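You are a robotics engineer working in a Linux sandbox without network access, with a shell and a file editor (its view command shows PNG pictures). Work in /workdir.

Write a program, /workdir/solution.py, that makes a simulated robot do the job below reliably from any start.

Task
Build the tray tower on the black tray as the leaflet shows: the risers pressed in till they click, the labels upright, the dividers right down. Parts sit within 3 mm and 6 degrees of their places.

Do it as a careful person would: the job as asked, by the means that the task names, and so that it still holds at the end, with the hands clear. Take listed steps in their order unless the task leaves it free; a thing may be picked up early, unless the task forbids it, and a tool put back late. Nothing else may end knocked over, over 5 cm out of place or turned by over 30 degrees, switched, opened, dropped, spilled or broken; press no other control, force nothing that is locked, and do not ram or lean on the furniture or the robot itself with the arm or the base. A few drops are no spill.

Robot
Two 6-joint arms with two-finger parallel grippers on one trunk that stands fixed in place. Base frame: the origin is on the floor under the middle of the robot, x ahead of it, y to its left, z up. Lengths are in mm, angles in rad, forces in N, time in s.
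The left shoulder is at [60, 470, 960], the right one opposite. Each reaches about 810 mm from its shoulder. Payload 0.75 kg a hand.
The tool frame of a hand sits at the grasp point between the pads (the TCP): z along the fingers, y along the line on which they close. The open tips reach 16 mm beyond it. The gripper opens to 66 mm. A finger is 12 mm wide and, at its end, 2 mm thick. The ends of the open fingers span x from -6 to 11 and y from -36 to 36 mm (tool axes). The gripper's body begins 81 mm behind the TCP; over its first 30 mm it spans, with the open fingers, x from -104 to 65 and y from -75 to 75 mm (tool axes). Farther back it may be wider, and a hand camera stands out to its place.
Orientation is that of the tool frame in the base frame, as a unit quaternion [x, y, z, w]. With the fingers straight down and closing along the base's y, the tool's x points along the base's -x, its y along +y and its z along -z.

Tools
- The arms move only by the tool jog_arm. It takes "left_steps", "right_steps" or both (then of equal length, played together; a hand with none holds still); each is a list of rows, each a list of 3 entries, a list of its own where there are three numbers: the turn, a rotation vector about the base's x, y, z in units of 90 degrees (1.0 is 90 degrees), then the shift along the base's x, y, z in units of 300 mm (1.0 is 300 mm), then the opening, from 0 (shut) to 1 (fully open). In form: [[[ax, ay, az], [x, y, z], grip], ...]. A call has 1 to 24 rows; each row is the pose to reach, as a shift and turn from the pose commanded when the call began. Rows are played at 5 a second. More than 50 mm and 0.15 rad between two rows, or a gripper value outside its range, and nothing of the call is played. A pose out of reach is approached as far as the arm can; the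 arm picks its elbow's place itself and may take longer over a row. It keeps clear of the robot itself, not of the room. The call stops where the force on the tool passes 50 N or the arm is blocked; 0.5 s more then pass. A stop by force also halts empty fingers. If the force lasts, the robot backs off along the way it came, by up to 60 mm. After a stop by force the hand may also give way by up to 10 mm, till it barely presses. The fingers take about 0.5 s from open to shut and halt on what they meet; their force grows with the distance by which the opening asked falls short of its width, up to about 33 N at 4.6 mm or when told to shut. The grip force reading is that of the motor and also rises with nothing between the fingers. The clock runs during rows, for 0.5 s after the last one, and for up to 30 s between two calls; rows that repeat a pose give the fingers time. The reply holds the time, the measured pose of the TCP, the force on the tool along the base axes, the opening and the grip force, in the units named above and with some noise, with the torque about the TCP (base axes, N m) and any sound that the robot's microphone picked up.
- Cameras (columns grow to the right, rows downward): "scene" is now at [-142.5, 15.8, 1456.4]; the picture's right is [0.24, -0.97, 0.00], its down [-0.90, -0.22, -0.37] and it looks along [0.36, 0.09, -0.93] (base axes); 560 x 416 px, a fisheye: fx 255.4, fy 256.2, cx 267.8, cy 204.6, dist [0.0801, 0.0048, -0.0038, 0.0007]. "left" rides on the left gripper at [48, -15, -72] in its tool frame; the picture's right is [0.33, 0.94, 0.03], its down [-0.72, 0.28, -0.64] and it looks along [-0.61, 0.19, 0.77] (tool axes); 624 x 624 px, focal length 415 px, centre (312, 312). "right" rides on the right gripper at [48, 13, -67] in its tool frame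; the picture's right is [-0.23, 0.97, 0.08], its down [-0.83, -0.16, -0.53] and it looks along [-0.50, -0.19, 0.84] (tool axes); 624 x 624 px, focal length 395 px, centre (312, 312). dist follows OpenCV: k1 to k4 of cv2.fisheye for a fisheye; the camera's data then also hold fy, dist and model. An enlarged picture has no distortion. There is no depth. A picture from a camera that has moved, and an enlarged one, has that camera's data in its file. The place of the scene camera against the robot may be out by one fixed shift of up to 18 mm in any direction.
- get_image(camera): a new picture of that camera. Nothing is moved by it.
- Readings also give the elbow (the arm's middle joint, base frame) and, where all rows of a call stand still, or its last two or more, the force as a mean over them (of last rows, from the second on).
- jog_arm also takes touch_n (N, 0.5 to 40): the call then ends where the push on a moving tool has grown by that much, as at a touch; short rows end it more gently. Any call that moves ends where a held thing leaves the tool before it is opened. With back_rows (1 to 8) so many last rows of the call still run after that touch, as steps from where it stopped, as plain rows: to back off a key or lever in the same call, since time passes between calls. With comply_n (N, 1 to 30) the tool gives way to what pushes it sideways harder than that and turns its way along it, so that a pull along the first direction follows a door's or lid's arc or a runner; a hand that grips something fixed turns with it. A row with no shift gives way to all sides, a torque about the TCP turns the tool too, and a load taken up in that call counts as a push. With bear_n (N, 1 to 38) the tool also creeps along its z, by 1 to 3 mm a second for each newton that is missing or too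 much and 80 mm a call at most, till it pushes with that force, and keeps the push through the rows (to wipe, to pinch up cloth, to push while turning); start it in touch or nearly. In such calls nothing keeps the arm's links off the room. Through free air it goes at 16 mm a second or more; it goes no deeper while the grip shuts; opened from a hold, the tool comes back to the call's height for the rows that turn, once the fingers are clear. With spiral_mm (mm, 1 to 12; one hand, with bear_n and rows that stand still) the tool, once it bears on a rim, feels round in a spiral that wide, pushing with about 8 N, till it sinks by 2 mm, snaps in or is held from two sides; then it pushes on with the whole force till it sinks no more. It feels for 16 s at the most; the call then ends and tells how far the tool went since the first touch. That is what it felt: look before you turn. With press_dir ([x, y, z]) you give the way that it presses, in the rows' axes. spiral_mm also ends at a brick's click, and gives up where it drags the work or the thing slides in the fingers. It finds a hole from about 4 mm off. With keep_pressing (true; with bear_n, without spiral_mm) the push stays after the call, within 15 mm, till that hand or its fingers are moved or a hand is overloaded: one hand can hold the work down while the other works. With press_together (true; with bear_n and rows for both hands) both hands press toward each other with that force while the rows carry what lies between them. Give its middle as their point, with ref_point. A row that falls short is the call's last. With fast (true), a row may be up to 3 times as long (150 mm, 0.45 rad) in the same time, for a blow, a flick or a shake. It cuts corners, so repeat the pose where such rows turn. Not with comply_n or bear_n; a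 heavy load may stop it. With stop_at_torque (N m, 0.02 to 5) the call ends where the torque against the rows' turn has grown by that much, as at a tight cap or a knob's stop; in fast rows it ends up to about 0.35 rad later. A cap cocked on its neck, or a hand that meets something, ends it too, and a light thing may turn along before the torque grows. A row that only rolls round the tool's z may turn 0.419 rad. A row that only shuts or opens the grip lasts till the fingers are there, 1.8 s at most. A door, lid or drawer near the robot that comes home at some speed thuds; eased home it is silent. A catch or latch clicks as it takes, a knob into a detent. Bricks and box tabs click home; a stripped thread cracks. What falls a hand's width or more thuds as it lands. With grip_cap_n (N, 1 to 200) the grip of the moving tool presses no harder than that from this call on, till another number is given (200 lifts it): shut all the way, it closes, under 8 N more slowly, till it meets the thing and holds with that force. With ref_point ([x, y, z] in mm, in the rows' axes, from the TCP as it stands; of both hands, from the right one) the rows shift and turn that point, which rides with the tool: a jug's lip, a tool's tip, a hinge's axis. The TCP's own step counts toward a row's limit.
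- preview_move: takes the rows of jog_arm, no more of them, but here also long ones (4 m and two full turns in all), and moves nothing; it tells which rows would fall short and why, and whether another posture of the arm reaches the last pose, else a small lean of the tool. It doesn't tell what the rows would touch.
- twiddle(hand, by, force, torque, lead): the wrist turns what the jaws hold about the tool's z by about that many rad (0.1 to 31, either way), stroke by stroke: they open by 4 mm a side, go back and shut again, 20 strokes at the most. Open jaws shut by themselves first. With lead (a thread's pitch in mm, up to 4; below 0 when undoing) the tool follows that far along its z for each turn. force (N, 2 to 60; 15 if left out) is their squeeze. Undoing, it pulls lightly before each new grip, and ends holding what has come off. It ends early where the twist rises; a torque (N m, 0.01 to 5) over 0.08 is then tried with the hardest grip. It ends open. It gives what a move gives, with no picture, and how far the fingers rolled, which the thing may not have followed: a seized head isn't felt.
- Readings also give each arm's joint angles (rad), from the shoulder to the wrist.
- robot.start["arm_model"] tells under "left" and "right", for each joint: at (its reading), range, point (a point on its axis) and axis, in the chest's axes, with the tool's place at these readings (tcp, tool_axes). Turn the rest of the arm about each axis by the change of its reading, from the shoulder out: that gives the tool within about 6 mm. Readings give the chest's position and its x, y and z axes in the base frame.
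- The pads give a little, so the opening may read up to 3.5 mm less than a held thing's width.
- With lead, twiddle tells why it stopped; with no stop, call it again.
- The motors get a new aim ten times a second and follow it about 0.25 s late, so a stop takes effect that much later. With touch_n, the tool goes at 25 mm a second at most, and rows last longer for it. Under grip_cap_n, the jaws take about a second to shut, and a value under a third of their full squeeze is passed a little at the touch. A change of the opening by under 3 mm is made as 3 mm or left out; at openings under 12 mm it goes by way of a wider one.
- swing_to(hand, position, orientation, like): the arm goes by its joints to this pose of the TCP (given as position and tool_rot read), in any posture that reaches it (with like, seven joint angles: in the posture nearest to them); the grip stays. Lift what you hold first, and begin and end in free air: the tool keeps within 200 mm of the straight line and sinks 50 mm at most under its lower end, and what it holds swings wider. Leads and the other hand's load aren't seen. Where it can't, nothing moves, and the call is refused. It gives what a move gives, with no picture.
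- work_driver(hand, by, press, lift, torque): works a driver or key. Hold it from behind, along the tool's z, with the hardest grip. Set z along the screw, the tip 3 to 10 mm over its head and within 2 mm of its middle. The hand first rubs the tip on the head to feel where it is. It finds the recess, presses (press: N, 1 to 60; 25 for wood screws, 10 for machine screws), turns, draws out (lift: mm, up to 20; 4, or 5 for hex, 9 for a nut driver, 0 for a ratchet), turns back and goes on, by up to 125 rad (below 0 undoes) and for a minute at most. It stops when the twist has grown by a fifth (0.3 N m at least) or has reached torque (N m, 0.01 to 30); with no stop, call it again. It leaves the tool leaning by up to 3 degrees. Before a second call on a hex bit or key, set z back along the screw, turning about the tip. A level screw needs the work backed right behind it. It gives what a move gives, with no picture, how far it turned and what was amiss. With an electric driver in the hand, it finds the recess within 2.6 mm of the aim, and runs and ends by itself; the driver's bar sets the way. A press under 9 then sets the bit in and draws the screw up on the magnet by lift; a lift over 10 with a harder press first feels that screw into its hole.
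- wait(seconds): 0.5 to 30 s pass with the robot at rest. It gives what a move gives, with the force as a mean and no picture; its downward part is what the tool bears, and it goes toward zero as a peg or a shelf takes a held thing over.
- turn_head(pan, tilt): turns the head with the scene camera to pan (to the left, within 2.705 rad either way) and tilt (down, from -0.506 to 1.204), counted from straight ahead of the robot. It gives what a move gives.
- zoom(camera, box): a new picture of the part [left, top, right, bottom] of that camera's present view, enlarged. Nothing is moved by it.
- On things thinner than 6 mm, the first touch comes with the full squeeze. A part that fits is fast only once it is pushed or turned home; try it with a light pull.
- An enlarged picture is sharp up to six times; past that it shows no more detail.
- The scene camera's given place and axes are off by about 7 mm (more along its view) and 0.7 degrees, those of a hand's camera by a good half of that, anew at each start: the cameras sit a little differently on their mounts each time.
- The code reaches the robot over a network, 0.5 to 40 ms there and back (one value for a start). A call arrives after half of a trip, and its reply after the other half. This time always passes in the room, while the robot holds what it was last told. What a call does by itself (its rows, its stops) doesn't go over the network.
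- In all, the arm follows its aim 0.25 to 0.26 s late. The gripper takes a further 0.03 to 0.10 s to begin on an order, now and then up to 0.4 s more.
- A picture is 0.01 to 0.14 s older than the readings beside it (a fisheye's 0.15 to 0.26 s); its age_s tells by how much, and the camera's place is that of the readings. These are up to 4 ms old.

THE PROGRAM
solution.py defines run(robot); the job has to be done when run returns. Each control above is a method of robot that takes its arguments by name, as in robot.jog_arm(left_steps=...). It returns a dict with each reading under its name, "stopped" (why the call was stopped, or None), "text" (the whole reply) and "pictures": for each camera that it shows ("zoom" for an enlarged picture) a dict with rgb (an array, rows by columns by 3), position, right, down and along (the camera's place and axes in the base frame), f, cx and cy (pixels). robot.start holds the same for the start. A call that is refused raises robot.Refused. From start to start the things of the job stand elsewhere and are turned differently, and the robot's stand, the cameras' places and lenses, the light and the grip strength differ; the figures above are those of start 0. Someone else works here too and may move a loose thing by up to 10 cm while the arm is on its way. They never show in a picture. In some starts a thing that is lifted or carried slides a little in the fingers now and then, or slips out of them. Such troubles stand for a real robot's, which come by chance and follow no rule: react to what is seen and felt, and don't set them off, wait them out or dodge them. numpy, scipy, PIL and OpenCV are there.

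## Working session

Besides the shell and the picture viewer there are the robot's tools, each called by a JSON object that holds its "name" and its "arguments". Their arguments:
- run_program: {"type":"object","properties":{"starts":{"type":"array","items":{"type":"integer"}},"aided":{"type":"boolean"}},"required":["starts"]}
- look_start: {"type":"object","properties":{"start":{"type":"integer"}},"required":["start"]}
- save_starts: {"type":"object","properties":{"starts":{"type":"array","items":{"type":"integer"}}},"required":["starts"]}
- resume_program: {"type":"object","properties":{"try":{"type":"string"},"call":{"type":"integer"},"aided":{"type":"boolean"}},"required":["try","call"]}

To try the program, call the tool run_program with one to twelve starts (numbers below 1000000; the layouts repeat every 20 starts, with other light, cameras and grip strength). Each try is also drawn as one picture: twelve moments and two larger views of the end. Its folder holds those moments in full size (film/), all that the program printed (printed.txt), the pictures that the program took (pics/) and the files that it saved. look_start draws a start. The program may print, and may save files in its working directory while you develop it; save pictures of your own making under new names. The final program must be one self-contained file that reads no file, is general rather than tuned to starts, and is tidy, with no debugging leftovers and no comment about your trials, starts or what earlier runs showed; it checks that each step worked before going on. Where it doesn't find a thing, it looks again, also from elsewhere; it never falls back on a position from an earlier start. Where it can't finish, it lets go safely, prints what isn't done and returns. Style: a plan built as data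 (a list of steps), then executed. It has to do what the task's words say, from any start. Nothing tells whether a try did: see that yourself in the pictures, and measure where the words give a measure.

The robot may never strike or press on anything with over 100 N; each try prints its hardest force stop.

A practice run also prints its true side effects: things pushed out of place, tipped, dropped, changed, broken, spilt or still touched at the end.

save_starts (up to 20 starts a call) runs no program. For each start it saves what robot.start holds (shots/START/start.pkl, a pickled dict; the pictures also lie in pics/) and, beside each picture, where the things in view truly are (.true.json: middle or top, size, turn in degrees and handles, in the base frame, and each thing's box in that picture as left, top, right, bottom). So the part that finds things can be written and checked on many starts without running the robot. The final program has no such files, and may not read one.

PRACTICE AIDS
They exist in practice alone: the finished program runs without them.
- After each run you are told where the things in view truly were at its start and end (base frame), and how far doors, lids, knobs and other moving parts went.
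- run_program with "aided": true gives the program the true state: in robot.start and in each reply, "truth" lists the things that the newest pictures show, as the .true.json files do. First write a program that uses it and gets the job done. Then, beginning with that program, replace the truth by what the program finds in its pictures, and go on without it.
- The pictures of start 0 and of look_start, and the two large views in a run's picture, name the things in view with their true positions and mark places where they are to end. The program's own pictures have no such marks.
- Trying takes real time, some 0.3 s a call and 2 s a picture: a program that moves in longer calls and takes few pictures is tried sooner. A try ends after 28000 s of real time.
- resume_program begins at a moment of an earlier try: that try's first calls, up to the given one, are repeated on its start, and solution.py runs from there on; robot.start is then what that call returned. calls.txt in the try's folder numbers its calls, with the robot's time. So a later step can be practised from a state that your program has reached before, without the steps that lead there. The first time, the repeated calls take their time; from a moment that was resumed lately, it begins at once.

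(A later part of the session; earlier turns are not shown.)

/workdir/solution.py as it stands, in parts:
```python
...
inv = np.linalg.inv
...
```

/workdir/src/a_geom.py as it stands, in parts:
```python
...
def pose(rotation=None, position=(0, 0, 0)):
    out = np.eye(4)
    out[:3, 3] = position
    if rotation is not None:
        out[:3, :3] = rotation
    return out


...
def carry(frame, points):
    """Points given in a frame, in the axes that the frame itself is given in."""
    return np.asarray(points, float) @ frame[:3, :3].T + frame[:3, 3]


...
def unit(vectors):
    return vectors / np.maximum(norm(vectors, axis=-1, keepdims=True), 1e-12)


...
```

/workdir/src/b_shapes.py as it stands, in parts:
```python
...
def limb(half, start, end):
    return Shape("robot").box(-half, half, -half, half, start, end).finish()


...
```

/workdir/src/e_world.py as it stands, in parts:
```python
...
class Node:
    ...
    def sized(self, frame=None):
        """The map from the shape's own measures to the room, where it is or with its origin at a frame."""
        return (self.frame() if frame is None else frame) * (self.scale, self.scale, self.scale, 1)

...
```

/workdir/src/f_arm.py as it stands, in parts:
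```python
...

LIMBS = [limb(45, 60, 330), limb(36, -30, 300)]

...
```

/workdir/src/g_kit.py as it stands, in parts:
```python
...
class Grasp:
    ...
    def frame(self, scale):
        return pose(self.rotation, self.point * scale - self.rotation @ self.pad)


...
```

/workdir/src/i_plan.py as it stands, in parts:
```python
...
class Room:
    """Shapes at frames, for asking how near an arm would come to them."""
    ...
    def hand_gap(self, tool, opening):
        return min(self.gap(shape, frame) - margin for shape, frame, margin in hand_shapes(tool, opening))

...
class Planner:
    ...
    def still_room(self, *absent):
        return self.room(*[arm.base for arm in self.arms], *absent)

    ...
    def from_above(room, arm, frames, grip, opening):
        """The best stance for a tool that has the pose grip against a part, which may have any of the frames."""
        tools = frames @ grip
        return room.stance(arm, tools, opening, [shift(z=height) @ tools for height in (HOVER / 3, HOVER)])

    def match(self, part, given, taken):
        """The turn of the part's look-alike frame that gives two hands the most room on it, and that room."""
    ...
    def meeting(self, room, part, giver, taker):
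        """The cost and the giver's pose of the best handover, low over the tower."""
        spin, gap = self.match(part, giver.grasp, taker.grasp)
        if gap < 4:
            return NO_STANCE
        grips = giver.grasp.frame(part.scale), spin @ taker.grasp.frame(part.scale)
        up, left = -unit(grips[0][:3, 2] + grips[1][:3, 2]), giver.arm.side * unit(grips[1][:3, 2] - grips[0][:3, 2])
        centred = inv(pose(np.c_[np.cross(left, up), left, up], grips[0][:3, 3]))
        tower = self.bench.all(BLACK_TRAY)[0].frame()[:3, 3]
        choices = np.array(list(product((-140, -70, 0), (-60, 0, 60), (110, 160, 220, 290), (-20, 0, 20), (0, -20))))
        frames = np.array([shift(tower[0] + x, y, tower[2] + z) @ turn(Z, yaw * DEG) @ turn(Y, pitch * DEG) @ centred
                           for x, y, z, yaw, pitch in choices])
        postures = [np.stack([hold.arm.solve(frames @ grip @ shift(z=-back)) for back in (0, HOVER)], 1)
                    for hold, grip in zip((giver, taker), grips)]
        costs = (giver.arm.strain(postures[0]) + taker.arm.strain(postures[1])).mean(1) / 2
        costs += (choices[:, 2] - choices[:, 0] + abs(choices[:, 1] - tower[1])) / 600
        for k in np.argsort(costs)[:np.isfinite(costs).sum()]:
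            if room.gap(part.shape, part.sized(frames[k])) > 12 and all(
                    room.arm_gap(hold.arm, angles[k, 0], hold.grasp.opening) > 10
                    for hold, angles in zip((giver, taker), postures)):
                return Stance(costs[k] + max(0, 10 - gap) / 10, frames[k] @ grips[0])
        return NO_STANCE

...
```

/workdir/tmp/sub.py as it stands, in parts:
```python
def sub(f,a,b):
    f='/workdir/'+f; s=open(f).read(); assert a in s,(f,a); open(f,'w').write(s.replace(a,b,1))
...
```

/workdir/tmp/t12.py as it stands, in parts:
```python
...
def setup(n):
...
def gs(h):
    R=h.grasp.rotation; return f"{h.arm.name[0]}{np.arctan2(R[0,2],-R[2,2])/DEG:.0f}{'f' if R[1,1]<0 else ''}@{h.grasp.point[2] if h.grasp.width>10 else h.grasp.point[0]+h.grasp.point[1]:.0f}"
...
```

```bash
cd /workdir && cat tmp/fake.py tmp/dev.py tmp/sub.py; cat > tmp/t13.py <<'E'
from t12 import *
w,A,b=setup(1); P=Planner(b,A); r=b.all(RISER)[0]
G=RISER.grasps
for f1 in (0,1):
  for f2 in (0,1):
    print('giver low flip',f1,'taker high flip',f2)
    for i in range(0,11):
        g=G[22+2*i+f1]
        print(7*i,[round(float(P.match(r,g,G[2*j+f2])[1])) for j in range(11)])
E
export OMP_NUM_THREADS=1 OPENBLAS_NUM_THREADS=1; cd tmp && python t13.py
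```

```text
from dev import *
class Fake:
    class Refused(Exception): pass
    def __init__(s,n):
        s.start=pickle.load(open(f'/workdir/shots/{n}/start.pkl','rb')); d=f'/workdir/data/ov{n}'
        s.scene=loadpic(d+'/pics/004_scene.png'); s.Z=sorted([loadpic(f) for f in glob.glob(d+'/pics/*_zoom.png')],key=lambda z:z['f']); s.truth=json.load(open(d+'/truth.json')); s.n=0
    def turn_head(s,**k): pass
    def get_image(s,camera): return dict(pictures=dict(scene=s.scene))
    def zoom(s,camera,box):
        s.n+=1; L=s.scene; K=np.array([[L['f'],0,L['cx']],[0,L['fy'],L['cy']],[0,0,1.]]); D=np.array(L['dist']); l,t,r,b=box
        P=cv2.fisheye.undistortPoints(np.float64([[[l,t],[r,t],[l,b],[r,b],[(l+r)/2,t],[(l+r)/2,b],[l,(t+b)/2],[r,(t+b)/2]]]),K,D)[0]
        f=560/np.ptp(P,axis=0).max(); c=280-f*(P.min(0)+P.max(0))/2
        K2=K.copy(); K2[:2,2]-=.5
        im=cv2.fisheye.undistortImage(L['rgb'],K2,D,Knew=np.array([[f,0,c[0]-.5],[0,f,c[1]-.5],[0,0,1]]),new_size=(560,560))
        for z in s.Z:
            k=f/z['f']; M=np.array([[k,0,c[0]-.5-k*(z['cx']-.5)],[0,k,c[1]-.5-k*(z['cy']-.5)]]); src=cv2.GaussianBlur(z['rgb'],(0,0),.35/k) if k<.7 else z['rgb']
            m=cv2.warpAffine(np.ones(src.shape[:2],np.float32),M,(560,560))>.99; im[m]=cv2.warpAffine(src,M,(560,560),flags=cv2.INTER_CUBIC,borderMode=cv2.BORDER_REPLICATE)[m]
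        return dict(pictures=dict(zoom=dict(L,rgb=im,f=f,cx=c[0],cy=c[1])))
import sys,pickle,json,glob,time,os
sys.path.insert(0,'/workdir/tmp')
from mont import mont
for f in sorted(glob.glob('/workdir/src/[a-y]_*.py')): exec(compile(open(f).read(),f,'exec'))
np.set_printoptions(precision=2,suppress=True,linewidth=200)
def loadrec(d):
    R=pickle.load(open(d+'/rec.pkl','rb'))
    for r in R: r['dir']=d
    return R
def viewof(r): return View(dict(r['cam'],rgb=cv2.imread(f"{r['dir']}/{r['name']}.png")[:,:,::-1].copy()))
def loadpic(f):
    c=json.load(open(f[:-4]+'.json')); c['rgb']=cv2.imread(f)[:,:,::-1].copy(); return c
def tpose(t): return shift(*t['centre'][:2],t['foot_top_z'][0])@turn(Z,(t['yaw']+90)*DEG)
def draw(s,x=None,k=1.5,gam=0.7,text='',crop=None):
    im=np.uint8(255*(s.view.rgb[:,:,::-1]/255.)**gam)
    im=cv2.resize(im,None,fx=k,fy=k,interpolation=cv2.INTER_CUBIC)
    if x is not None: s.select(x); s.linearise(x); s.found=np.ones(len(s.rows),bool)
    for p,f,o in zip(s.pixels,s.found,s.outline):
        cv2.circle(im,tuple(np.int32(((p+.5)*k-.5)*16)),14,((0,255,0) if o else (0,255,255)) if f else (0,0,255),-1,cv2.LINE_AA,4)
    if crop and len(s.pixels):
        c=np.int32(np.clip((s.pixels.min(0)+s.pixels.max(0))/2*k,crop/2,s.view.size*k-crop/2)); im=im[c[1]-crop//2:c[1]+crop//2,c[0]-crop//2:c[0]+crop//2].copy()
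    cv2.putText(im,text,(4,16),0,0.55,(255,0,255),2)
    return im
def SID(s): return None if s is None else (s.material,len(s.solids),tuple(s.low.round(0)),tuple(s.high.round(0)))
_SH={}
def shape_for(sid,name):
    if sid is None: return None
    m,n,lo,hi=sid
    if 'KINDS' in globals():
        for k in KINDS:
            if k.name==name or name.startswith(k.name): return k.shape
    if not _SH:
        _SH['all']=[memo_tray('black'),memo_tray('blue'),pen_tray(),plate('green',60),plate('red',60),plate('teal',228.5,NOTCHES,(0,14)),plate('orange',168.5,[0],(14,28)),riser(),PALM]+FINGERS+FINGER_EDGES+list(globals().get('LIMBS',[]))
    return min([s for s in _SH['all'] if s.material==m],key=lambda s:norm(s.low-lo)+norm(s.high-hi))
def loadlook(f):
    D=pickle.load(open(f,'rb')); w=World(); w.scale=D['scale']; w.covariance=np.float64(D['cov'])
    N=w.nodes=[object.__new__(globals()[s['cls']]) for s in D['nodes']]
    st=pickle.load(open('/workdir/shots/1/start.pkl','rb')); sides=['left','right']
    for n,s in zip(N,D['nodes']):
        vars(n).update(s); n.world=w; n.parent=None if s['parent'] is None else N[s['parent']]; n.shape=shape_for(s['sid'],s['name'])
        if 'KINDS' in globals(): n.kind=next((k for k in KINDS if s['name'].startswith(k.name)),None)
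        if s['cls']=='Joints': n.chain=Chain(st['arm_model'][sides.pop(0)],np.array([0,0,960.]))
    shots=[]
    for s in D['shots']:
        T=s['stated']; shots.append((View(dict(rgb=cv2.imdecode(s['png'],1),f=s['f'],cx=s['centre'][0]+.5,cy=s['centre'][1]+.5,right=T[:3,0],down=T[:3,1],along=T[:3,2],position=T[:3,3])),N[s['cam']]))
    w.truth=D['truth']
    return w,shots,[N[i] for i in D['things']]
def wire(view,cam,bodies,k=1.,gam=.6):
    im=cv2.resize(np.uint8(255*(view.rgb[:,:,::-1]/255.)**gam),None,fx=k,fy=k,interpolation=cv2.INTER_CUBIC)
    for b in bodies:
        F=inv(cam.frame())@b.sized()
        for c,_ in b.shape.solids:
            p=carry(F,c)
            if p[:,2].min()>5: cv2.polylines(im,[np.int32(cv2.convexHull(np.float32((view.project(p)+.5)*k-.5))*8)],True,(0,255,0) if b.shape.material=='robot' else (255,0,255),1,cv2.LINE_AA,3)
    return im
def sub(f,a,b):
    f='/workdir/'+f; s=open(f).read(); assert a in s,(f,a); open(f,'w').write(s.replace(a,b,1))
def between(f,a,b,new):
    f='/workdir/'+f; s=open(f).read(); i=s.index(a); j=s.index(b,i) if b else len(s); open(f,'w').write(s[:i]+new+s[j:])
giver low flip 0 taker high flip 0
0 [-16, -24, -19, -20, -20, -18, -35, -19, -19, -20, -17]
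7 [-24, -19, -19, -19, -19, -32, -20, -20, -19, -18, -13]
14 [-19, -19, -18, -21, -30, -21, -19, -19, -17, -12, -14]
21 [-18, -19, -23, -27, -22, -19, -19, -16, -11, -15, -8]
28 [-19, -26, -25, -21, -19, -19, -16, -9, -13, -5, -2]
35 [-29, -22, -20, -20, -19, -18, -7, -11, -3, -2, -2]
42 [-19, -20, -19, -20, -20, -8, -9, -2, -1, -2, -2]
49 [-20, -19, -19, -17, -10, -7, -1, -1, -1, -1, -1]
56 [-18, -17, -14, -13, -6, 0, 1, 1, 2, 1, 0]
63 [-16, -12, -13, -5, 3, 3, 3, 4, 3, 2, 2]
70 [-9, -12, -4, 4, 5, 6, 6, 5, 4, 4, 3]
giver low flip 0 taker high flip 1
0 [-19, -24, -19, -18, -20, -21, -30, -19, -19, -11, -7]
7 [-24, -19, -19, -18, -23, -27, -20, -19, -11, -7, -7]
14 [-19, -18, -17, -26, -25, -19, -19, -9, -7, -7, -7]
21 [-20, -16, -28, -22, -20, -17, -10, -7, -7, -9, -2]
28 [-14, -31, -20, -19, -17, -8, -7, -7, -10, -2, -2]
35 [-34, -20, -19, -16, -7, -7, -7, -8, -2, -2, -2]
42 [-20, -20, -14, -7, -7, -9, -6, -2, -1, -2, -2]
49 [-20, -12, -7, -7, -10, -4, -1, -1, -1, -1, -1]
56 [-12, -7, -7, -11, -1, 0, 1, 1, 2, 1, 1]
63 [-7, -7, -10, 1, 2, 3, 3, 4, 3, 3, 2]
70 [-7, -8, 3, 4, 5, 5, 6, 5, 5, 4, 4]
giver low flip 1 taker high flip 0
0 [-19, -24, -20, -20, -18, -20, -19, -19, -16, -13, -6]
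7 [-25, -20, -19, -20, -20, -20, -17, -14, -13, -4, -4]
14 [-20, -19, -20, -19, -18, -16, -13, -12, -4, -3, -2]
21 [-16, -18, -18, -17, -14, -13, -10, -2, -2, -2, -2]
28 [-17, -17, -16, -13, -13, -7, -2, -2, -2, -2, -2]
35 [-17, -15, -13, -13, -5, -2, -2, -1, -1, -2, -2]
42 [-15, -13, -12, -2, -1, -1, 0, 0, 0, -1, -1]
49 [-13, -9, 0, 0, 0, 1, 1, 2, 2, 1, 0]
56 [-6, -7, 2, 2, 2, 3, 4, 4, 3, 2, 2]
63 [-7, 4, 4, 5, 5, 6, 5, 5, 4, 4, 3]
70 [4, 5, 6, 7, 7, 7, 6, 6, 5, 4, 5]
giver low flip 1 taker high flip 1
0 [-16, -24, -20, -20, -20, -20, -19, -13, -13, -14, -11]
7 [-25, -20, -17, -19, -20, -18, -13, -13, -17, -10, -4]
14 [-20, -17, -18, -19, -17, -13, -13, -19, -9, -3, -2]
21 [-19, -18, -19, -16, -13, -15, -17, -7, -2, -2, -2]
28 [-17, -19, -14, -13, -17, -15, -5, -2, -2, -2, -2]
35 [-18, -13, -13, -18, -13, -3, -2, -1, -1, -2, -2]
42 [-13, -13, -19, -11, -3, -1, 0, 0, 0, -1, -1]
49 [-14, -19, -8, -2, 0, 0, 1, 1, 2, 1, 1]
56 [-16, -5, 0, 2, 2, 3, 4, 4, 3, 2, 2]
63 [-3, 1, 4, 4, 5, 6, 6, 5, 5, 4, 3]
70 [2, 4, 6, 6, 7, 7, 6, 6, 5, 6, 5]
```

```bash
cd /workdir/tmp && export OMP_NUM_THREADS=1 OPENBLAS_NUM_THREADS=1; sed -i 's/^if __name__==.__main__.:/if __name__=="__main__":\n  if os.environ.get("NOH"): Planner.HANDOVER=np.inf/' t12.py; (NOH=1 python t12.py 0 1 2 3 4 5 6 7 9 > a.txt 2>&1 &  NOH=1 python t12.py 10 11 12 13 14 15 16 18 19 > b.txt 2>&1; wait); cat a.txt b.txt | sed 's/@54//g; s/ris //g'
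```

```text
0 1s gre inf  | inf  | inf  | 1.6 l49 | 0.3 l21 | blu inf  | red 0.8 l40f@0 | inf  | 1.9 l56 | 1.0 l49 | 0.5 l28 | pen inf  | lon inf  | sho inf  | sho inf  | sho inf 
1 1s red 0.3 l0f@0 | inf  | 0.2 l21 | 0.2 l28 | 0.0 l0 | blu 0.2 l10@89 | gre 0.5 l0@0 | 2.0 l56 | 0.2 l28 | 0.2 l28 | 0.1 l14 | pen 0.2 r-10@-84 | lon 0.5 r-20@14 | sho 0.6 r-20@16 | sho 0.6 r-20@16 | sho 0.6 r0@-16
2 1s gre 0.3 l-10f@0 | inf  | 0.8 l42 | 0.1 l21 | 0.1 l14 | blu 1.0 l20@89 | red 0.3 l0f@0 | 2.4 l63f | 0.5 l42 | 0.2 l28 | 0.2 l28 | pen 0.3 r10f@84 | lon 0.7 r-10@14 | sho 0.9 r10f@-16 | sho 0.7 r0f@16 | sho 0.8 r0@-16
3 1s gre 0.5 l-20@0 | inf  | 0.5 l35 | 0.6 l35 | 0.0 l7 | blu 0.2 r0f@-85 | red 0.4 l-10f@0 | inf  | 0.3 l35 | 0.5 l35 | 0.1 l14 | pen 1.0 l20@84 | lon 0.5 r-20@14 | sho 0.6 r-20@16 | sho 0.6 r-20@16 | sho 0.6 r20f@-16
4 1s red inf  | inf  | inf  | inf  | 0.2 l28 | blu inf  | gre 1.2 l-50@0 | inf  | 2.9 l63 | inf  | 0.4 l35 | pen 0.3 r10f@84 | lon 0.4 r-10@14 | sho 0.5 r-20@16 | sho 0.5 r0@16 | sho 0.4 r0@16
5 2s gre 0.6 l10f@0 | 0.7 l35 | 0.2 l21f | 0.1 l14 | 0.1 l7f | blu inf  | red 0.5 l30f@0 | 0.5 l42 | 0.1 l14 | 0.1 l14 | 0.0 l0f | pen 0.1 l0@84 | lon inf  | sho inf  | sho inf  | sho 2.9 r-30@36
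6 1s gre 0.4 l10@0 | inf  | 0.2 l21 | 0.7 l35 | 0.1 l14 | blu 0.2 r0@-85 | red 0.5 l10@0 | inf  | 0.2 l28 | 0.6 l42 | 0.5 l35 | pen 0.9 l20@84 | lon 0.5 r0f@14 | sho 0.4 r10f@-16 | sho 0.4 r10f@-16 | sho 0.5 r0@16
7 1s gre inf  | inf  | inf  | inf  | 0.9 l42 | blu 0.2 r0f@-85 | red inf  | inf  | inf  | inf  | 1.4 l49 | pen inf  | lon 0.4 r10@-14 | sho 1.1 r-20f@16 | sho 0.4 r10@-16 | sho 0.4 r0f@16
9 1s gre 0.6 l20f@0 | inf  | 0.3 l21 | 0.9 l42f | 0.1 l7 | blu 0.6 l10f@89 | red 0.5 l-20f@0 | inf  | 0.2 l28 | 0.6 l42 | 0.1 l7f | pen 0.0 r0f@84 | lon 0.4 r10@-14 | sho 0.7 r-20f@16 | sho 0.3 r10@-16 | sho 0.3 r0f@16
10 2s red 0.7 l-20@0 | 0.9 l42 | 0.2 l14f | 0.3 l28 | 0.1 l14f | blu inf  | gre 0.5 l-20f@0 | 0.7 l49 | 0.2 l14 | 0.3 l28 | 0.1 l0f | pen 0.1 l0@84 | lon inf  | sho inf  | sho inf  | sho 1.6 r-30f@16
11 1s red 0.5 l-30@0 | inf  | 0.5 l35 | 0.8 l42f | 0.0 l7 | blu 1.0 l20@89 | gre 0.5 l-20f@0 | inf  | 0.4 l35 | 0.6 l42 | pen 0.2 r0f@84 | lon 0.5 r20@-14 | sho 0.9 r-20f@16 | sho 0.6 r20@-16 | sho 0.3 r-10f@16
12 1s gre 0.7 l-20f@0 | inf  | 0.3 l28 | 0.7 l42 | 0.0 l0 | blu 0.7 l20@89 | red 0.5 l-20f@0 | inf  | 0.3 l35 | 0.6 l42 | pen 0.3 r-10f@84 | lon 1.1 r-30@14 | sho inf  | sho 1.1 r-30@16 | sho 0.6 r-10@16
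13 1s gre 0.4 l-10f@0 | inf  | 0.2 l28 | 0.6 l35 | 0.1 l14 | blu 0.3 l10@89 | red 0.4 l10@0 | inf  | 0.2 l28 | 0.4 l42 | 0.4 l35 | pen 0.1 r0f@84 | lon 0.6 r20f@-14 | sho 0.8 r-30@16 | sho 0.6 r-20@16 | sho 0.5 r-20@16
14 2s gre 0.5 l20f@0 | 1.3 l49 | 0.1 l14 | 0.5 l28 | 0.1 l7 | blu 0.0 l0@89 | red 0.3 l0f@0 | 0.9 l49 | 0.1 l14 | 0.3 l35 | 0.2 l14 | pen 0.8 r20@-84 | lon 1.7 r30@-40 | sho inf  | sho 1.7 r-30f@36 | sho 0.6 r-30f@16
15 1s gre 0.3 l10f@0 | 0.9 l42 | 0.1 l14 | 0.1 l21 | 0.0 l7 | blu 0.1 l0@89 | red 0.3 l-10f@0 | 0.7 l42 | 0.1 l21 | 0.2 l28 | 0.3 l28 | pen 0.2 r0f@84 | lon 0.6 r30f@-14 | sho 0.6 r20f@-16 | sho 0.5 r10f@-16 | sho 0.6 r-10f@16
16 2s red 0.4 l-20@0 | inf  | 0.3 l28 | 1.0 l35 | 0.1 l7 | blu 0.5 l10@89 | gre 0.4 l20f@0 | 2.5 l63 | 0.2 l28 | 0.7 l42 | 0.0 l7 | pen 0.7 r-20f@84 | lon 1.1 r-30f@14 | sho inf  | sho 2.0 r-40f@16 | sho 1.0 r-30f@16
18 1s gre 0.4 l10f@0 | inf  | 0.3 l28 | 0.3 l21 | 0.0 l0 | blu 0.3 l10@89 | red 0.4 l10f@0 | 1.5 l56 | 0.2 l28 | 0.2 l28 | 0.1 l14 | pen 0.1 r0f@84 | lon 1.1 r-30@14 | sho 0.7 r-20@16 | sho 0.5 r20f@-16 | sho 0.6 r10f@-16
19 1s red inf  | inf  | 1.3 l49f | inf  | 0.2 l21 | blu inf  | gre 0.7 l-40@0 | inf  | 1.0 l49 | inf  | 0.2 l21 | pen 1.7 r-30f@84 | lon 1.5 r30@-40 | sho inf  | sho inf  | sho 3.5 r-60f@16
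```

```bash
cd /workdir/tmp && export OMP_NUM_THREADS=1 OPENBLAS_NUM_THREADS=1; python - <<'E'
from sub import *
sub('src/i_plan.py','''        up, left = -unit(grips[0][:3, 2] + grips[1][:3, 2]), giver.arm.side * unit(grips[1][:3, 2] - grips[0][:3, 2])
        centred = inv(pose(np.c_[np.cross(left, up), left, up], grips[0][:3, 3]))
''','''        left = giver.arm.side * unit(carry(grips[0], -200 * Z) - carry(grips[1], -200 * Z))
        ahead = unit(np.cross(grips[0][:3, 2] + grips[1][:3, 2], left))
        centred = inv(pose(np.c_[ahead, left, np.cross(ahead, left)], (grips[0] + grips[1])[:3, 3] / 2))
''')
E
(timeout 550 python t12.py 1 2 3 4 5 7 > a.txt 2>&1 &  timeout 550 python t12.py 10 12 13 14 16 19 > b.txt 2>&1; wait); cat a.txt b.txt | sed 's/@54//g; s/ris //g'
```

```text
1 17s red 0.3 l0f@0 | inf (15s) | 0.2 l21 | 0.2 l28 | 0.0 l0 | blu 0.2 l10@89 | gre 0.5 l0@0 | 2.0 l56 | 0.2 l28 | 0.2 l28 | 0.1 l14 | pen 0.2 r-10@-84 | lon 0.5 r-20@14 | sho 0.6 r-20@16 | sho 0.6 r-20@16 | sho 0.6 r0@-16
2 8s gre 0.3 l-10f@0 | inf (7s) | 0.8 l42 | 0.1 l21 | 0.1 l14 | blu 1.0 l20@89 | red 0.3 l0f@0 | 2.4 l63f | 0.5 l42 | 0.2 l28 | 0.2 l28 | pen 0.3 r10f@84 | lon 0.7 r-10@14 | sho 0.9 r10f@-16 | sho 0.7 r0f@16 | sho 0.8 r0@-16
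3 16s gre 0.5 l-20@0 | inf (8s) | 0.5 l35 | 0.6 l35 | 0.0 l7 | blu 0.2 r0f@-85 | red 0.4 l-10f@0 | inf (6s) | 0.3 l35 | 0.5 l35 | 0.1 l14 | pen 1.0 l20@84 | lon 0.5 r-20@14 | sho 0.6 r-20@16 | sho 0.6 r-20@16 | sho 0.6 r20f@-16
4 106s red inf  | inf (16s) | inf (20s) | inf (19s) | 0.2 l28 | blu inf (21s) | gre 1.2 l-50@0 | inf (17s) | 2.9 l63 | inf (12s) | 0.4 l35 | pen 0.3 r10f@84 | lon 0.4 r-10@14 | sho 0.5 r-20@16 | sho 0.5 r0@16 | sho 0.4 r0@16
5 136s gre 0.6 l10f@0 | 0.7 l35 | 0.2 l21f | 0.1 l14 | 0.1 l7f | blu inf (35s) | red 0.5 l30f@0 | 0.5 l42 | 0.1 l14 | 0.1 l14 | 0.0 l0f | pen 0.1 l0@84 | lon inf (56s) | sho inf (22s) | sho inf (21s) | sho 2.9 r-30@36
7 83s gre inf  | inf (17s) | inf (12s) | inf (11s) | 0.9 l42 | blu 0.2 r0f@-85 | red inf  | inf (9s) | inf (7s) | inf (5s) | 1.4 l49 | pen inf (20s) | lon 0.4 r10@-14 | sho 1.1 r-20f@16 | sho 0.4 r10@-16 | sho 0.4 r0f@16
10 125s red 0.7 l-20@0 | 0.9 l42 | 0.2 l14f | 0.3 l28 | 0.1 l14f | blu inf (56s) | gre 0.5 l-20f@0 | 0.7 l49 | 0.2 l14 | 0.3 l28 | 0.1 l0f | pen 0.1 l0@84 | lon inf (27s) | sho inf (21s) | sho inf (19s) | sho 1.6 r-30f@16
12 65s gre 0.7 l-20f@0 | inf (12s) | 0.3 l28 | 0.7 l42 | 0.0 l0 | blu 0.7 l20@89 | red 0.5 l-20f@0 | inf (9s) | 0.3 l35 | 0.6 l42 | pen 0.3 r-10f@84 | lon 1.1 r-30@14 | sho inf (43s) | sho 1.1 r-30@16 | sho 0.6 r-10@16
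13 27s gre 0.4 l-10f@0 | inf (16s) | 0.2 l28 | 0.6 l35 | 0.1 l14 | blu 0.3 l10@89 | red 0.4 l10@0 | inf (10s) | 0.2 l28 | 0.4 l42 | 0.4 l35 | pen 0.1 r0f@84 | lon 0.6 r20f@-14 | sho 0.8 r-30@16 | sho 0.6 r-20@16 | sho 0.5 r-20@16
14 25s gre 0.5 l20f@0 | 1.3 l49 | 0.1 l14 | 0.5 l28 | 0.1 l7 | blu 0.0 l0@89 | red 0.3 l0f@0 | 0.9 l49 | 0.1 l14 | 0.3 l35 | 0.2 l14 | pen 0.8 r20@-84 | lon 1.7 r30@-40 | sho inf (24s) | sho 1.7 r-30f@36 | sho 0.6 r-30f@16
16 96s red 0.4 l-20@0 | inf (7s) | 0.3 l28 | 1.0 l35 | 0.1 l7 | blu 0.5 l10@89 | gre 0.4 l20f@0 | 2.5 l63 | 0.2 l28 | 0.7 l42 | 0.0 l7 | pen 0.7 r-20f@84 | lon 1.1 r-30f@14 | sho inf (88s) | sho 2.0 r-40f@16 | sho 1.0 r-30f@16
19 50s red inf  | inf (9s) | 1.3 l49f | inf (8s) | 0.2 l21 | blu inf (18s) | gre 0.7 l-40@0 | inf (7s) | 1.0 l49 | inf (7s) | 0.2 l21 | pen 1.7 r-30f@84 | lon 1.5 r30@-40 | sho inf  | sho inf  | sho 3.5 r-60f@16
```

```bash
cd /workdir/tmp && export OMP_NUM_THREADS=1 OPENBLAS_NUM_THREADS=1; cat > t13.py <<'E'
from t12 import *
w,A,b=setup(5); P=Planner(b,A); part=b.all(BLUE_TRAY)[0]
G=part.kind.grasps
g=[x for x in G if x.cost<.01]
room=P.still_room(part)
for a in g:
  for c in g:
    print(gs(Hold(A[1],a)),gs(Hold(A[0],c)),P.match(part,a,c)[1],P.meeting(room,part,Hold(A[1],a),Hold(A[0],c))[0])
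print(Room([(part.shape, part.sized(pose()))]).hand_gap(g[0].frame(part.scale), g[0].opening))
print(P.from_above(P.still_room(),A[1],part.frame()@part.kind.turns,g[0].frame(part.scale),g[0].opening))
E
python t13.py
```

```text
r0@-85 l0@-85 -7.101395348837212 inf
r0@-85 l0f@-85 -22.0 inf
r0@-85 l0@89 7.918921671185612 inf
r0@-85 l0f@89 7.918921671185612 inf
r0f@-85 l0@-85 -22.0 inf
r0f@-85 l0f@-85 -7.101395348837212 inf
r0f@-85 l0@89 7.918921671185612 inf
r0f@-85 l0f@89 7.918921671185612 inf
r0@89 l0@-85 7.918921671185612 inf
r0@89 l0f@-85 7.918921671185612 inf
r0@89 l0@89 -7.101395348837212 inf
r0@89 l0f@89 -22.0 inf
r0f@89 l0@-85 7.918921671185612 inf
r0f@89 l0f@-85 7.918921671185612 inf
r0f@89 l0@89 -22.0 inf
r0f@89 l0f@89 -7.101395348837212 inf
3.959460835592806
Stance(cost=np.float64(0.12451357187429447), turn=np.int64(0))
```

```bash
cd /workdir/tmp && export OMP_NUM_THREADS=1 OPENBLAS_NUM_THREADS=1; python - <<'E'
from sub import *
sub('src/f_arm.py','limb(45, 60, 330)','limb(45, 150, 330)')
E
(timeout 550 python t12.py 1 2 3 4 5 7 > a.txt 2>&1 &  timeout 550 python t12.py 10 12 13 14 16 19 > b.txt 2>&1; wait); cat a.txt b.txt | sed 's/@54//g; s/ris //g'
```

```text
1 1s red 0.2 l0f@0 | 1.7 l56 | 0.1 l21 | 0.2 l21 | 0.0 l0 | blu 0.2 l10@89 | gre 0.2 l0@0 | 1.5 l56 | 0.2 l28 | 0.2 l28 | 0.1 l14 | pen 0.1 r0f@84 | lon 0.4 r-20@14 | sho 0.5 r-20@16 | sho 0.4 r-10@16 | sho 0.3 r0@-16
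2 1s gre 0.3 l0@0 | 1.6 l49 | 0.6 l42 | 0.1 l21 | 0.0 l7 | blu 0.9 l20@89 | red 0.3 l0f@0 | 1.3 l56 | 0.5 l42 | 0.1 l21 | 0.1 l21 | pen 0.2 r0f@84 | lon 0.7 r-10@14 | sho 0.5 r-10f@16 | sho 0.5 r0f@16 | sho 0.5 r0@-16
3 3s gre 0.3 l-10f@0 | 5.0 l42f>r70@31 | 0.3 l28 | 0.4 l35 | 0.0 l0f | blu 0.2 r0f@-85 | red 0.4 l-10f@0 | 2.4 l63 | 0.3 l35 | 0.4 l35 | 0.0 l7 | pen 1.0 l20@84 | lon 0.5 r-10@14 | sho 0.6 r-20@16 | sho 0.5 r-10@16 | sho 0.4 r0f@16
4 6s red 1.4 l40@0 | 4.5 l21>r70@31 | 4.9 l21>r70@31 | 4.5 l42f>r56f@31 | 0.2 l28 | blu 2.8 l10@89>r0@-85 | gre 1.2 l-50@0 | 4.4 l21>r70f@31 | 2.1 l63 | 2.5 l63f | 0.2 l35 | pen 0.0 r0f@84 | lon 0.3 r0@-14 | sho 0.5 r-20@16 | sho 0.3 r0f@16 | sho 0.3 r0f@16
5 7s gre 0.3 l10f@0 | 0.4 l35 | 0.0 l7 | 0.1 l14 | 0.0 l0f | blu 2.8 r0@-85>l0@89 | red 0.3 l-10@0 | 0.5 l42 | 0.1 l14 | 0.1 l14 | 0.0 l0f | pen 0.1 l0@84 | lon 4.0 r-30f@14>l-50@14 | sho 4.3 r-30f@16>l-50@16 | sho 4.3 r-30f@16>l-50@16 | sho 2.8 r-30@36
7 9s gre inf  | 4.8 l21>r70@31 | 4.9 l21>r70@31 | 4.7 l21>r70@31 | 0.5 l42 | blu 0.2 r0f@-85 | red inf  | 4.5 l35>r63f@31 | 5.1 l35>r70@31 | 4.8 l42f>r63f@31 | 0.8 l42 | pen 3.4 l-20f@-84>r0f@84 | lon 0.3 r10@-14 | sho 1.1 r-20f@16 | sho 0.4 r10@-16 | sho 0.3 r0f@16
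10 7s red 0.2 l0f@0 | 0.6 l42 | 0.0 l7 | 0.2 l21 | 0.0 l0f | blu 2.6 r0f@-85>l0@89 | gre 0.2 l0f@0 | 0.7 l49 | 0.1 l14 | 0.2 l28 | 0.0 l0f | pen 0.1 l0@84 | lon 4.2 r-20f@14>l-50@40 | sho 4.2 r-20f@16>l-50@36 | sho 4.2 r20@-16>l50f@-36 | sho 1.6 r-30f@16
12 3s gre 0.3 l10@0 | 4.7 l28>r70@31 | 0.2 l28 | 0.4 l35 | 0.0 l0 | blu 0.7 l10@89 | red 0.4 l-20f@0 | 2.3 l63 | 0.3 l35 | 0.4 l42 | pen 0.3 r-10f@84 | lon 0.8 r30f@-14 | sho 2.0 r-30@36 | sho 0.6 r-30@16 | sho 0.5 r20f@-16
13 3s gre 0.3 l0f@0 | 4.5 l21>r70@31 | 0.2 l28 | 0.3 l35 | 0.1 l14 | blu 0.3 l10@89 | red 0.4 l10@0 | 2.1 l63 | 0.2 l28 | 0.4 l42 | 0.2 l28 | pen 0.1 r0f@84 | lon 0.5 r20f@-14 | sho 0.8 r-30@16 | sho 0.5 r-20@16 | sho 0.4 r10f@-16
14 2s gre 0.2 l0f@0 | 0.8 l49f | 0.0 l7 | 0.2 l21 | 0.0 l0f | blu 0.0 l0@89 | red 0.2 l0@0 | 0.8 l49 | 0.1 l14 | 0.2 l28 | 0.0 l7 | pen 0.8 r20@-84 | lon 1.6 r30@-40 | sho 4.1 r-20f@36>l-50@16 | sho 1.7 r-30f@36 | sho 0.7 r-20f@16
16 1s red 0.4 l10f@0 | 2.4 l56f | 0.1 l21 | 0.5 l35 | 0.0 l0f | blu 0.5 l10@89 | gre 0.4 l20f@0 | 2.0 l63 | 0.2 l28 | 0.5 l42 | 0.0 l7 | pen 0.7 r-20f@84 | lon 1.0 r-30f@14 | sho 4.0 r-30f@16>l-50@16 | sho 1.8 r-40f@16 | sho 0.5 r-30f@16
19 6s red 0.9 l-40f@0 | inf  | 0.8 l42 | 4.7 l28f>r70@31 | 0.1 l21 | blu 3.1 l40f@89 | gre 0.7 l-40@0 | 4.5 l7>r70f@31 | 0.7 l49 | 2.3 l63 | 0.2 l21 | pen 1.7 r-30f@84 | lon 1.5 r30@-40 | sho inf  | sho 5.2 r-20f@16>l-60@16 | sho 3.4 r-60f@16
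```

```bash
cd /workdir; ls runs | tail -12; grep -h " w " runs/011_*/log.txt | grep -i "tray" | head -8 | cut -c1-220; cat exp/e4.py | head -60
```

```text
006_start19
007_start21
008_start1
008_start23
008_start32
009_start1
009_start14
010_start1
011_start1
011_start14
012_start1
012_start14
def press(a,forces,off):
    base=a.angles+np.sign(a.solve(shift(z=-5)@a.hand.frame())-a.angles)*a.STICTION*[0,1,1,0,1,0]
    for F in forces:
        t=base+a.chain.jacobian(a.angles).T@np.array([0,0,-F,0,0,0])/a.STIFFNESS
        a.send(a.ramp(a.aim,t,5)+[t]*2); say(a,f'press {F}'); log('    off',off())
        if 'heard' in a.reply['text'] or a.reply['stopped']: break
    a.send(a.ramp(a.aim,a.angles,8)); say(a,'eased')
def run(robot):
    e=E(robot); w=e.w; a=e.L; R=e.R; zt=e.table.frame()[2,3]
    e.calib(e.R); e.park(e.R); e.calib(a)
    r=min(e.risers,key=lambda r:norm(r.middle()-a.chain.shoulder))
    b=e.bearing(a,r.middle()); G=lambda: tool(carry(r.sized(),[0,0,56]),b,.6)
    a.opening=32; go(a,shift(z=70)@G(),30); e.see([a.shoot()],e.risers,need=.3)
    line(a,shift(z=35)@G()); e.see([a.shoot(),e.zoom([r])],[r],need=.3)
    line(a,G(),10); log('settle',a.settle(G(),[PINCH]))
    a.grip(0); say(a,'gripped'); r.attach(a.hand); r.loosen(doubt(1,1,1,2,2),PINCH); e.see([a.shoot()],[r],need=.3)
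    line(a,shift(z=30)@a.hand.frame(),6); line(a,shift(z=70)@a.hand.frame()); r.loosen(doubt(1,1,1,2,2),PINCH); e.see([a.shoot(),e.zoom([r])],[r],need=.3); e.tru(r,'riser')
    p=np.array([380,0,zt+130]); go(a,tool(p,-1.3,.6))
    H=lambda: tool(carry(r.sized(),[0,0,38]),1.3,.8)
    R.opening=30; go(R,H()@shift(z=-90)); R.grip(30)
    for d in (60,40,30,20,15,10,5,0):
        line(R,H()@shift(z=-d),10); log('approach',d,twist_to(H()@shift(z=-d),R.hand.frame())[:3])
        if d in(40,0): e.see([R.shoot(),e.head.shoot(p+np.array([[0,-260,200],[0,260,-40]]))],[r],need=.3)
    if R.settle(H(),[PINCH])<3:
        R.grip(0); say(R,'taken'); a.grip(30); line(a,a.hand.frame()@shift(z=-70)); r.attach(R.hand); e.park(a); a=R; sy=-1; tilt=.8
    else:
        line(R,H()@shift(z=-90)); e.park(R); sy=1; tilt=.6
    r.loosen(doubt(2,1,2,3,3),PINCH); e.see([a.shoot(),e.zoom([r])],[r],need=.3); e.tru(r,'riser')
    seat=lambda h: e.black.frame()@shift(*np.array([85.1,sy*94.55,MEMO_HEIGHT])*w.scale+[0,0,h])
    def goal(h):
        S=seat(h); T=tool(S[:3,3],e.bearing(a,S[:3,3]),tilt); F=T@r.local; T=pose(rotation_of(np.cross(F[:3,2],Z)))@T; T[:3,3]+=S[:3,3]-(T@r.local)[:3,3]; return T
    off=lambda: (inv(seat(0))@r.frame())[:3,3]
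    go(a,goal(50)); e.see([a.shoot(),e.zoom([r,e.black])],[e.black,r]); line(a,goal(5),15)
    for i in range(2):
        log('settle',a.settle(goal(5),[r.local[:3,3]])); e.see([a.shoot(),e.zoom([r])],[e.black,r]); log('off',off())
    for h in (0,-4,-8,-12,-16,-20,-24):
        a.send(a.ramp(a.aim,a.solve(goal(h))+np.sign(a.solve(goal(h))-a.solve(goal(h+20)))*a.STICTION*[0,1,1,0,1,0],4)); say(a,f'down {h}'); log('    off',off())
    e.tru(r,'riser'); a.send(a.ramp(a.aim,a.angles,8)); a.grip(26); r.attach(e.black,all_round(1.5,2)); e.black.loosen(flat(1,.5))
    line(a,shift(z=25)@a.hand.frame(),10); e.see([a.shoot(),e.zoom([r])],[e.black,r]); e.tru(r,'riser'); log('    off',off())
    top=carry(r.sized(),[0,0,UPPER_SHOULDER+8]); T=tool(top,e.bearing(a,top),tilt); T[:2,3]+=(T[:3,:3]@(PINCH-[7,0,14]))[:2]
    line(a,T,10); a.settle(T,[PINCH]); a.grip(0); say(a,'pin'); dump(w,[a.shoot(),e.zoom([r])],'pin')
    press(a,(6,12,18,24,30,36,42),lambda:a.hand.frame()[:3,3]-T[:3,3]); e.tru(r,'riser')
    press(a,(20,30,36,42,48),lambda:a.hand.frame()[:3,3]-T[:3,3]); dump(w,[a.shoot(),e.zoom([r])],'pin')
    a.grip(26); line(a,shift(z=60)@a.hand.frame()); e.tru(r,'riser'); e.park(a)
    for a,t in ((e.L,e.blue),(e.R,e.pen)):
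        F=t.frame(); sy=np.sign(F[1,1])*a.side; hd=wrapped(yaw_of(F)+(np.pi if F[0,0]<0 else 0))
        G=lambda: tool(carry(t.sized(),[0,sy*86.65,11]),hd)
        a.opening=24; go(a,shift(z=130)@G()); line(a,shift(z=50)@G()); e.see([a.shoot()],[t]); line(a,G(),10); a.settle(G(),[PINCH],1); say(a,'at'); a.grip(0); say(a,'gripped')
        t.attach(a.hand); L0=t.local
        for d in (15,15,30,40):
            line(a,shift(z=d)@a.hand.frame(),8,3); say(a,'lift'); t.loosen(doubt(1,1,1,5,4,2),PINCH); e.see([a.shoot(),e.zoom([t])],[t],twice=True); e.tru(t,'o tray' if t is e.blue else 'pen'); log('sag',twist_to(t.local,L0)/[1,1,1,DEG,DEG,DEG])
        T=a.hand.frame(); line(a,nudged(T,np.array([0,0,0,0,0,-.3*a.side]))); line(a,T); e.robot.wait(seconds=15)
        t.loosen(doubt(1,1,1,3,3,2),PINCH); e.see([a.shoot(),e.zoom([t])],[t],twice=True); log('sag',twist_to(t.local,L0)/[1,1,1,DEG,DEG,DEG])
        line(a,shift(z=20)@F@inv(t.local),15); line(a,shift(z=-2)@F@inv(t.local),8); a.grip(24); line(a,shift(z=100)@a.hand.frame()); t.attach(e.table,flat(3,2),F); e.park(a)
    a=e.L
    for h,t in ((0,0),(-1.57,0),(-1.57,1.2),(1.57,0)):
        T=tool([330,150,1000],h,t); go(a,T); dump(w,[e.head.shoot(np.r_[a.chain.forward(a.angles)[1][2:],[T[:3,3]]],20),e.head.shoot([T[:3,3],carry(T,[0,0,-200])],15)],'arm')
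```

```bash
cd /workdir; grep -h "^gripped\|^taken\|^lift\|^pin" runs/011_*/log.txt | cut -c1-200 | sed 's/tcp.*F /F /' | head -30; grep -h "heard" runs/*/log.txt | cut -c1-200 | head -5; sed -n 1,12p runs/011_start1/calls.txt | cut -c1-200
```

```text
gripped 44 69.3 left F [0.7 0.7 0.5] M [0.03 0.21 0.07] w 12.5 23.2
pin 111 136.9 left F [-2.5  1.7  2. ] M [0.13 0.21 0.06] w 6.6 22.5
gripped 142 183.1 left F [-5.   2.7  1.2] M [-0.02 -0.33 -0.03] w 3.0 23.3
lift 143 185.0 left F [  0.9  -0.5 -10.5] M [ 0.04 -0.34  0.03] w 3.0 22.8
lift 147 187.0 left F [ 0.7 -0.7 -9.9] M [ 0.1  -0.32  0.02] w 3.6 23.0
lift 151 189.5 left F [ 1.7 -0.9 -9.7] M [ 0.28 -0.26  0.04] w 4.0 22.7
lift 155 192.3 left F [  1.3   0.1 -10.9] M [ 0.32 -0.31  0.  ] w 4.0 23.2
gripped 176 235.6 right F [-0.5  0.3 -0.2] M [-0.16 -0.09  0.05] w 8.2 23.2
lift 177 237.3 right F [ 2.   0.7 -8.7] M [-0.32 -0.01  0.08] w 8.2 22.6
lift 181 239.3 right F [  1.1   0.5 -11.1] M [-0.25 -0.18  0.08] w 8.2 22.6
lift 185 241.7 right F [ 0.5  0.5 -9.6] M [-0.19 -0.11 -0.03] w 8.2 23.1
lift 189 244.5 right F [-0.1  0.  -9.1] M [-0.27 -0.2  -0.01] w 8.2 23.0
gripped 45 71.2 left F [ 0.5 -0.4  2. ] M [ 0.   -0.02  0.05] w 11.8 32.9
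pin 108 138.5 left F [-2.9  1.5  1.2] M [-0.04 -0.2  -0.02] w 6.4 33.1
gripped 140 185.5 left F [ 2.2 -0.2  0.2] M [-0.08  0.02  0.06] w 2.6 33.0
lift 141 187.0 left F [ 0.9  0.3 -8.5] M [ 0.03 -0.19  0.02] w 2.6 33.0
lift 145 189.1 left F [ 0.8 -0.7 -8. ] M [ 0.01 -0.19  0.05] w 2.6 32.6
lift 149 191.5 left F [-0.1  0.3 -7.1] M [ 0.03 -0.22  0.03] w 2.6 33.2
lift 153 194.4 left F [ 5.4 -2.2 -4.6] M [0.18 0.03 0.  ] w 2.6 33.5
gripped 172 237.2 right F [-4.9 -1.9  2.5] M [0.16 0.23 0.  ] w 7.7 32.9
lift 173 239.2 right F [ 2.   1.1 -7.1] M [-0.15 -0.23 -0.05] w 7.7 32.9
lift 177 241.1 right F [ 0.3  0.5 -7.7] M [-0.06 -0.24 -0.02] w 7.7 33.2
lift 181 243.5 right F [ 0.8  0.6 -7.5] M [-0.04 -0.17 -0.05] w 7.7 32.9
lift 185 246.3 right F [ 0.7  0.8 -6.6] M [-0.12 -0.25  0.  ] w 7.7 33.1
   ! 97 116.6 jog_arm None ["left joints allow a turn about the tool's z of: [2.967, -2.967]", 'heard: snap']
1 1.4 s jog_arm
2 6.1 s jog_arm
3 7.4 s jog_arm
4 12.7 s jog_arm
5 15.0 s jog_arm
6 16.2 s turn_head
7 16.2 s get_image
8 16.3 s zoom
9 16.5 s zoom
10 16.8 s zoom
11 20.9 s jog_arm
12 22.2 s jog_arm
```

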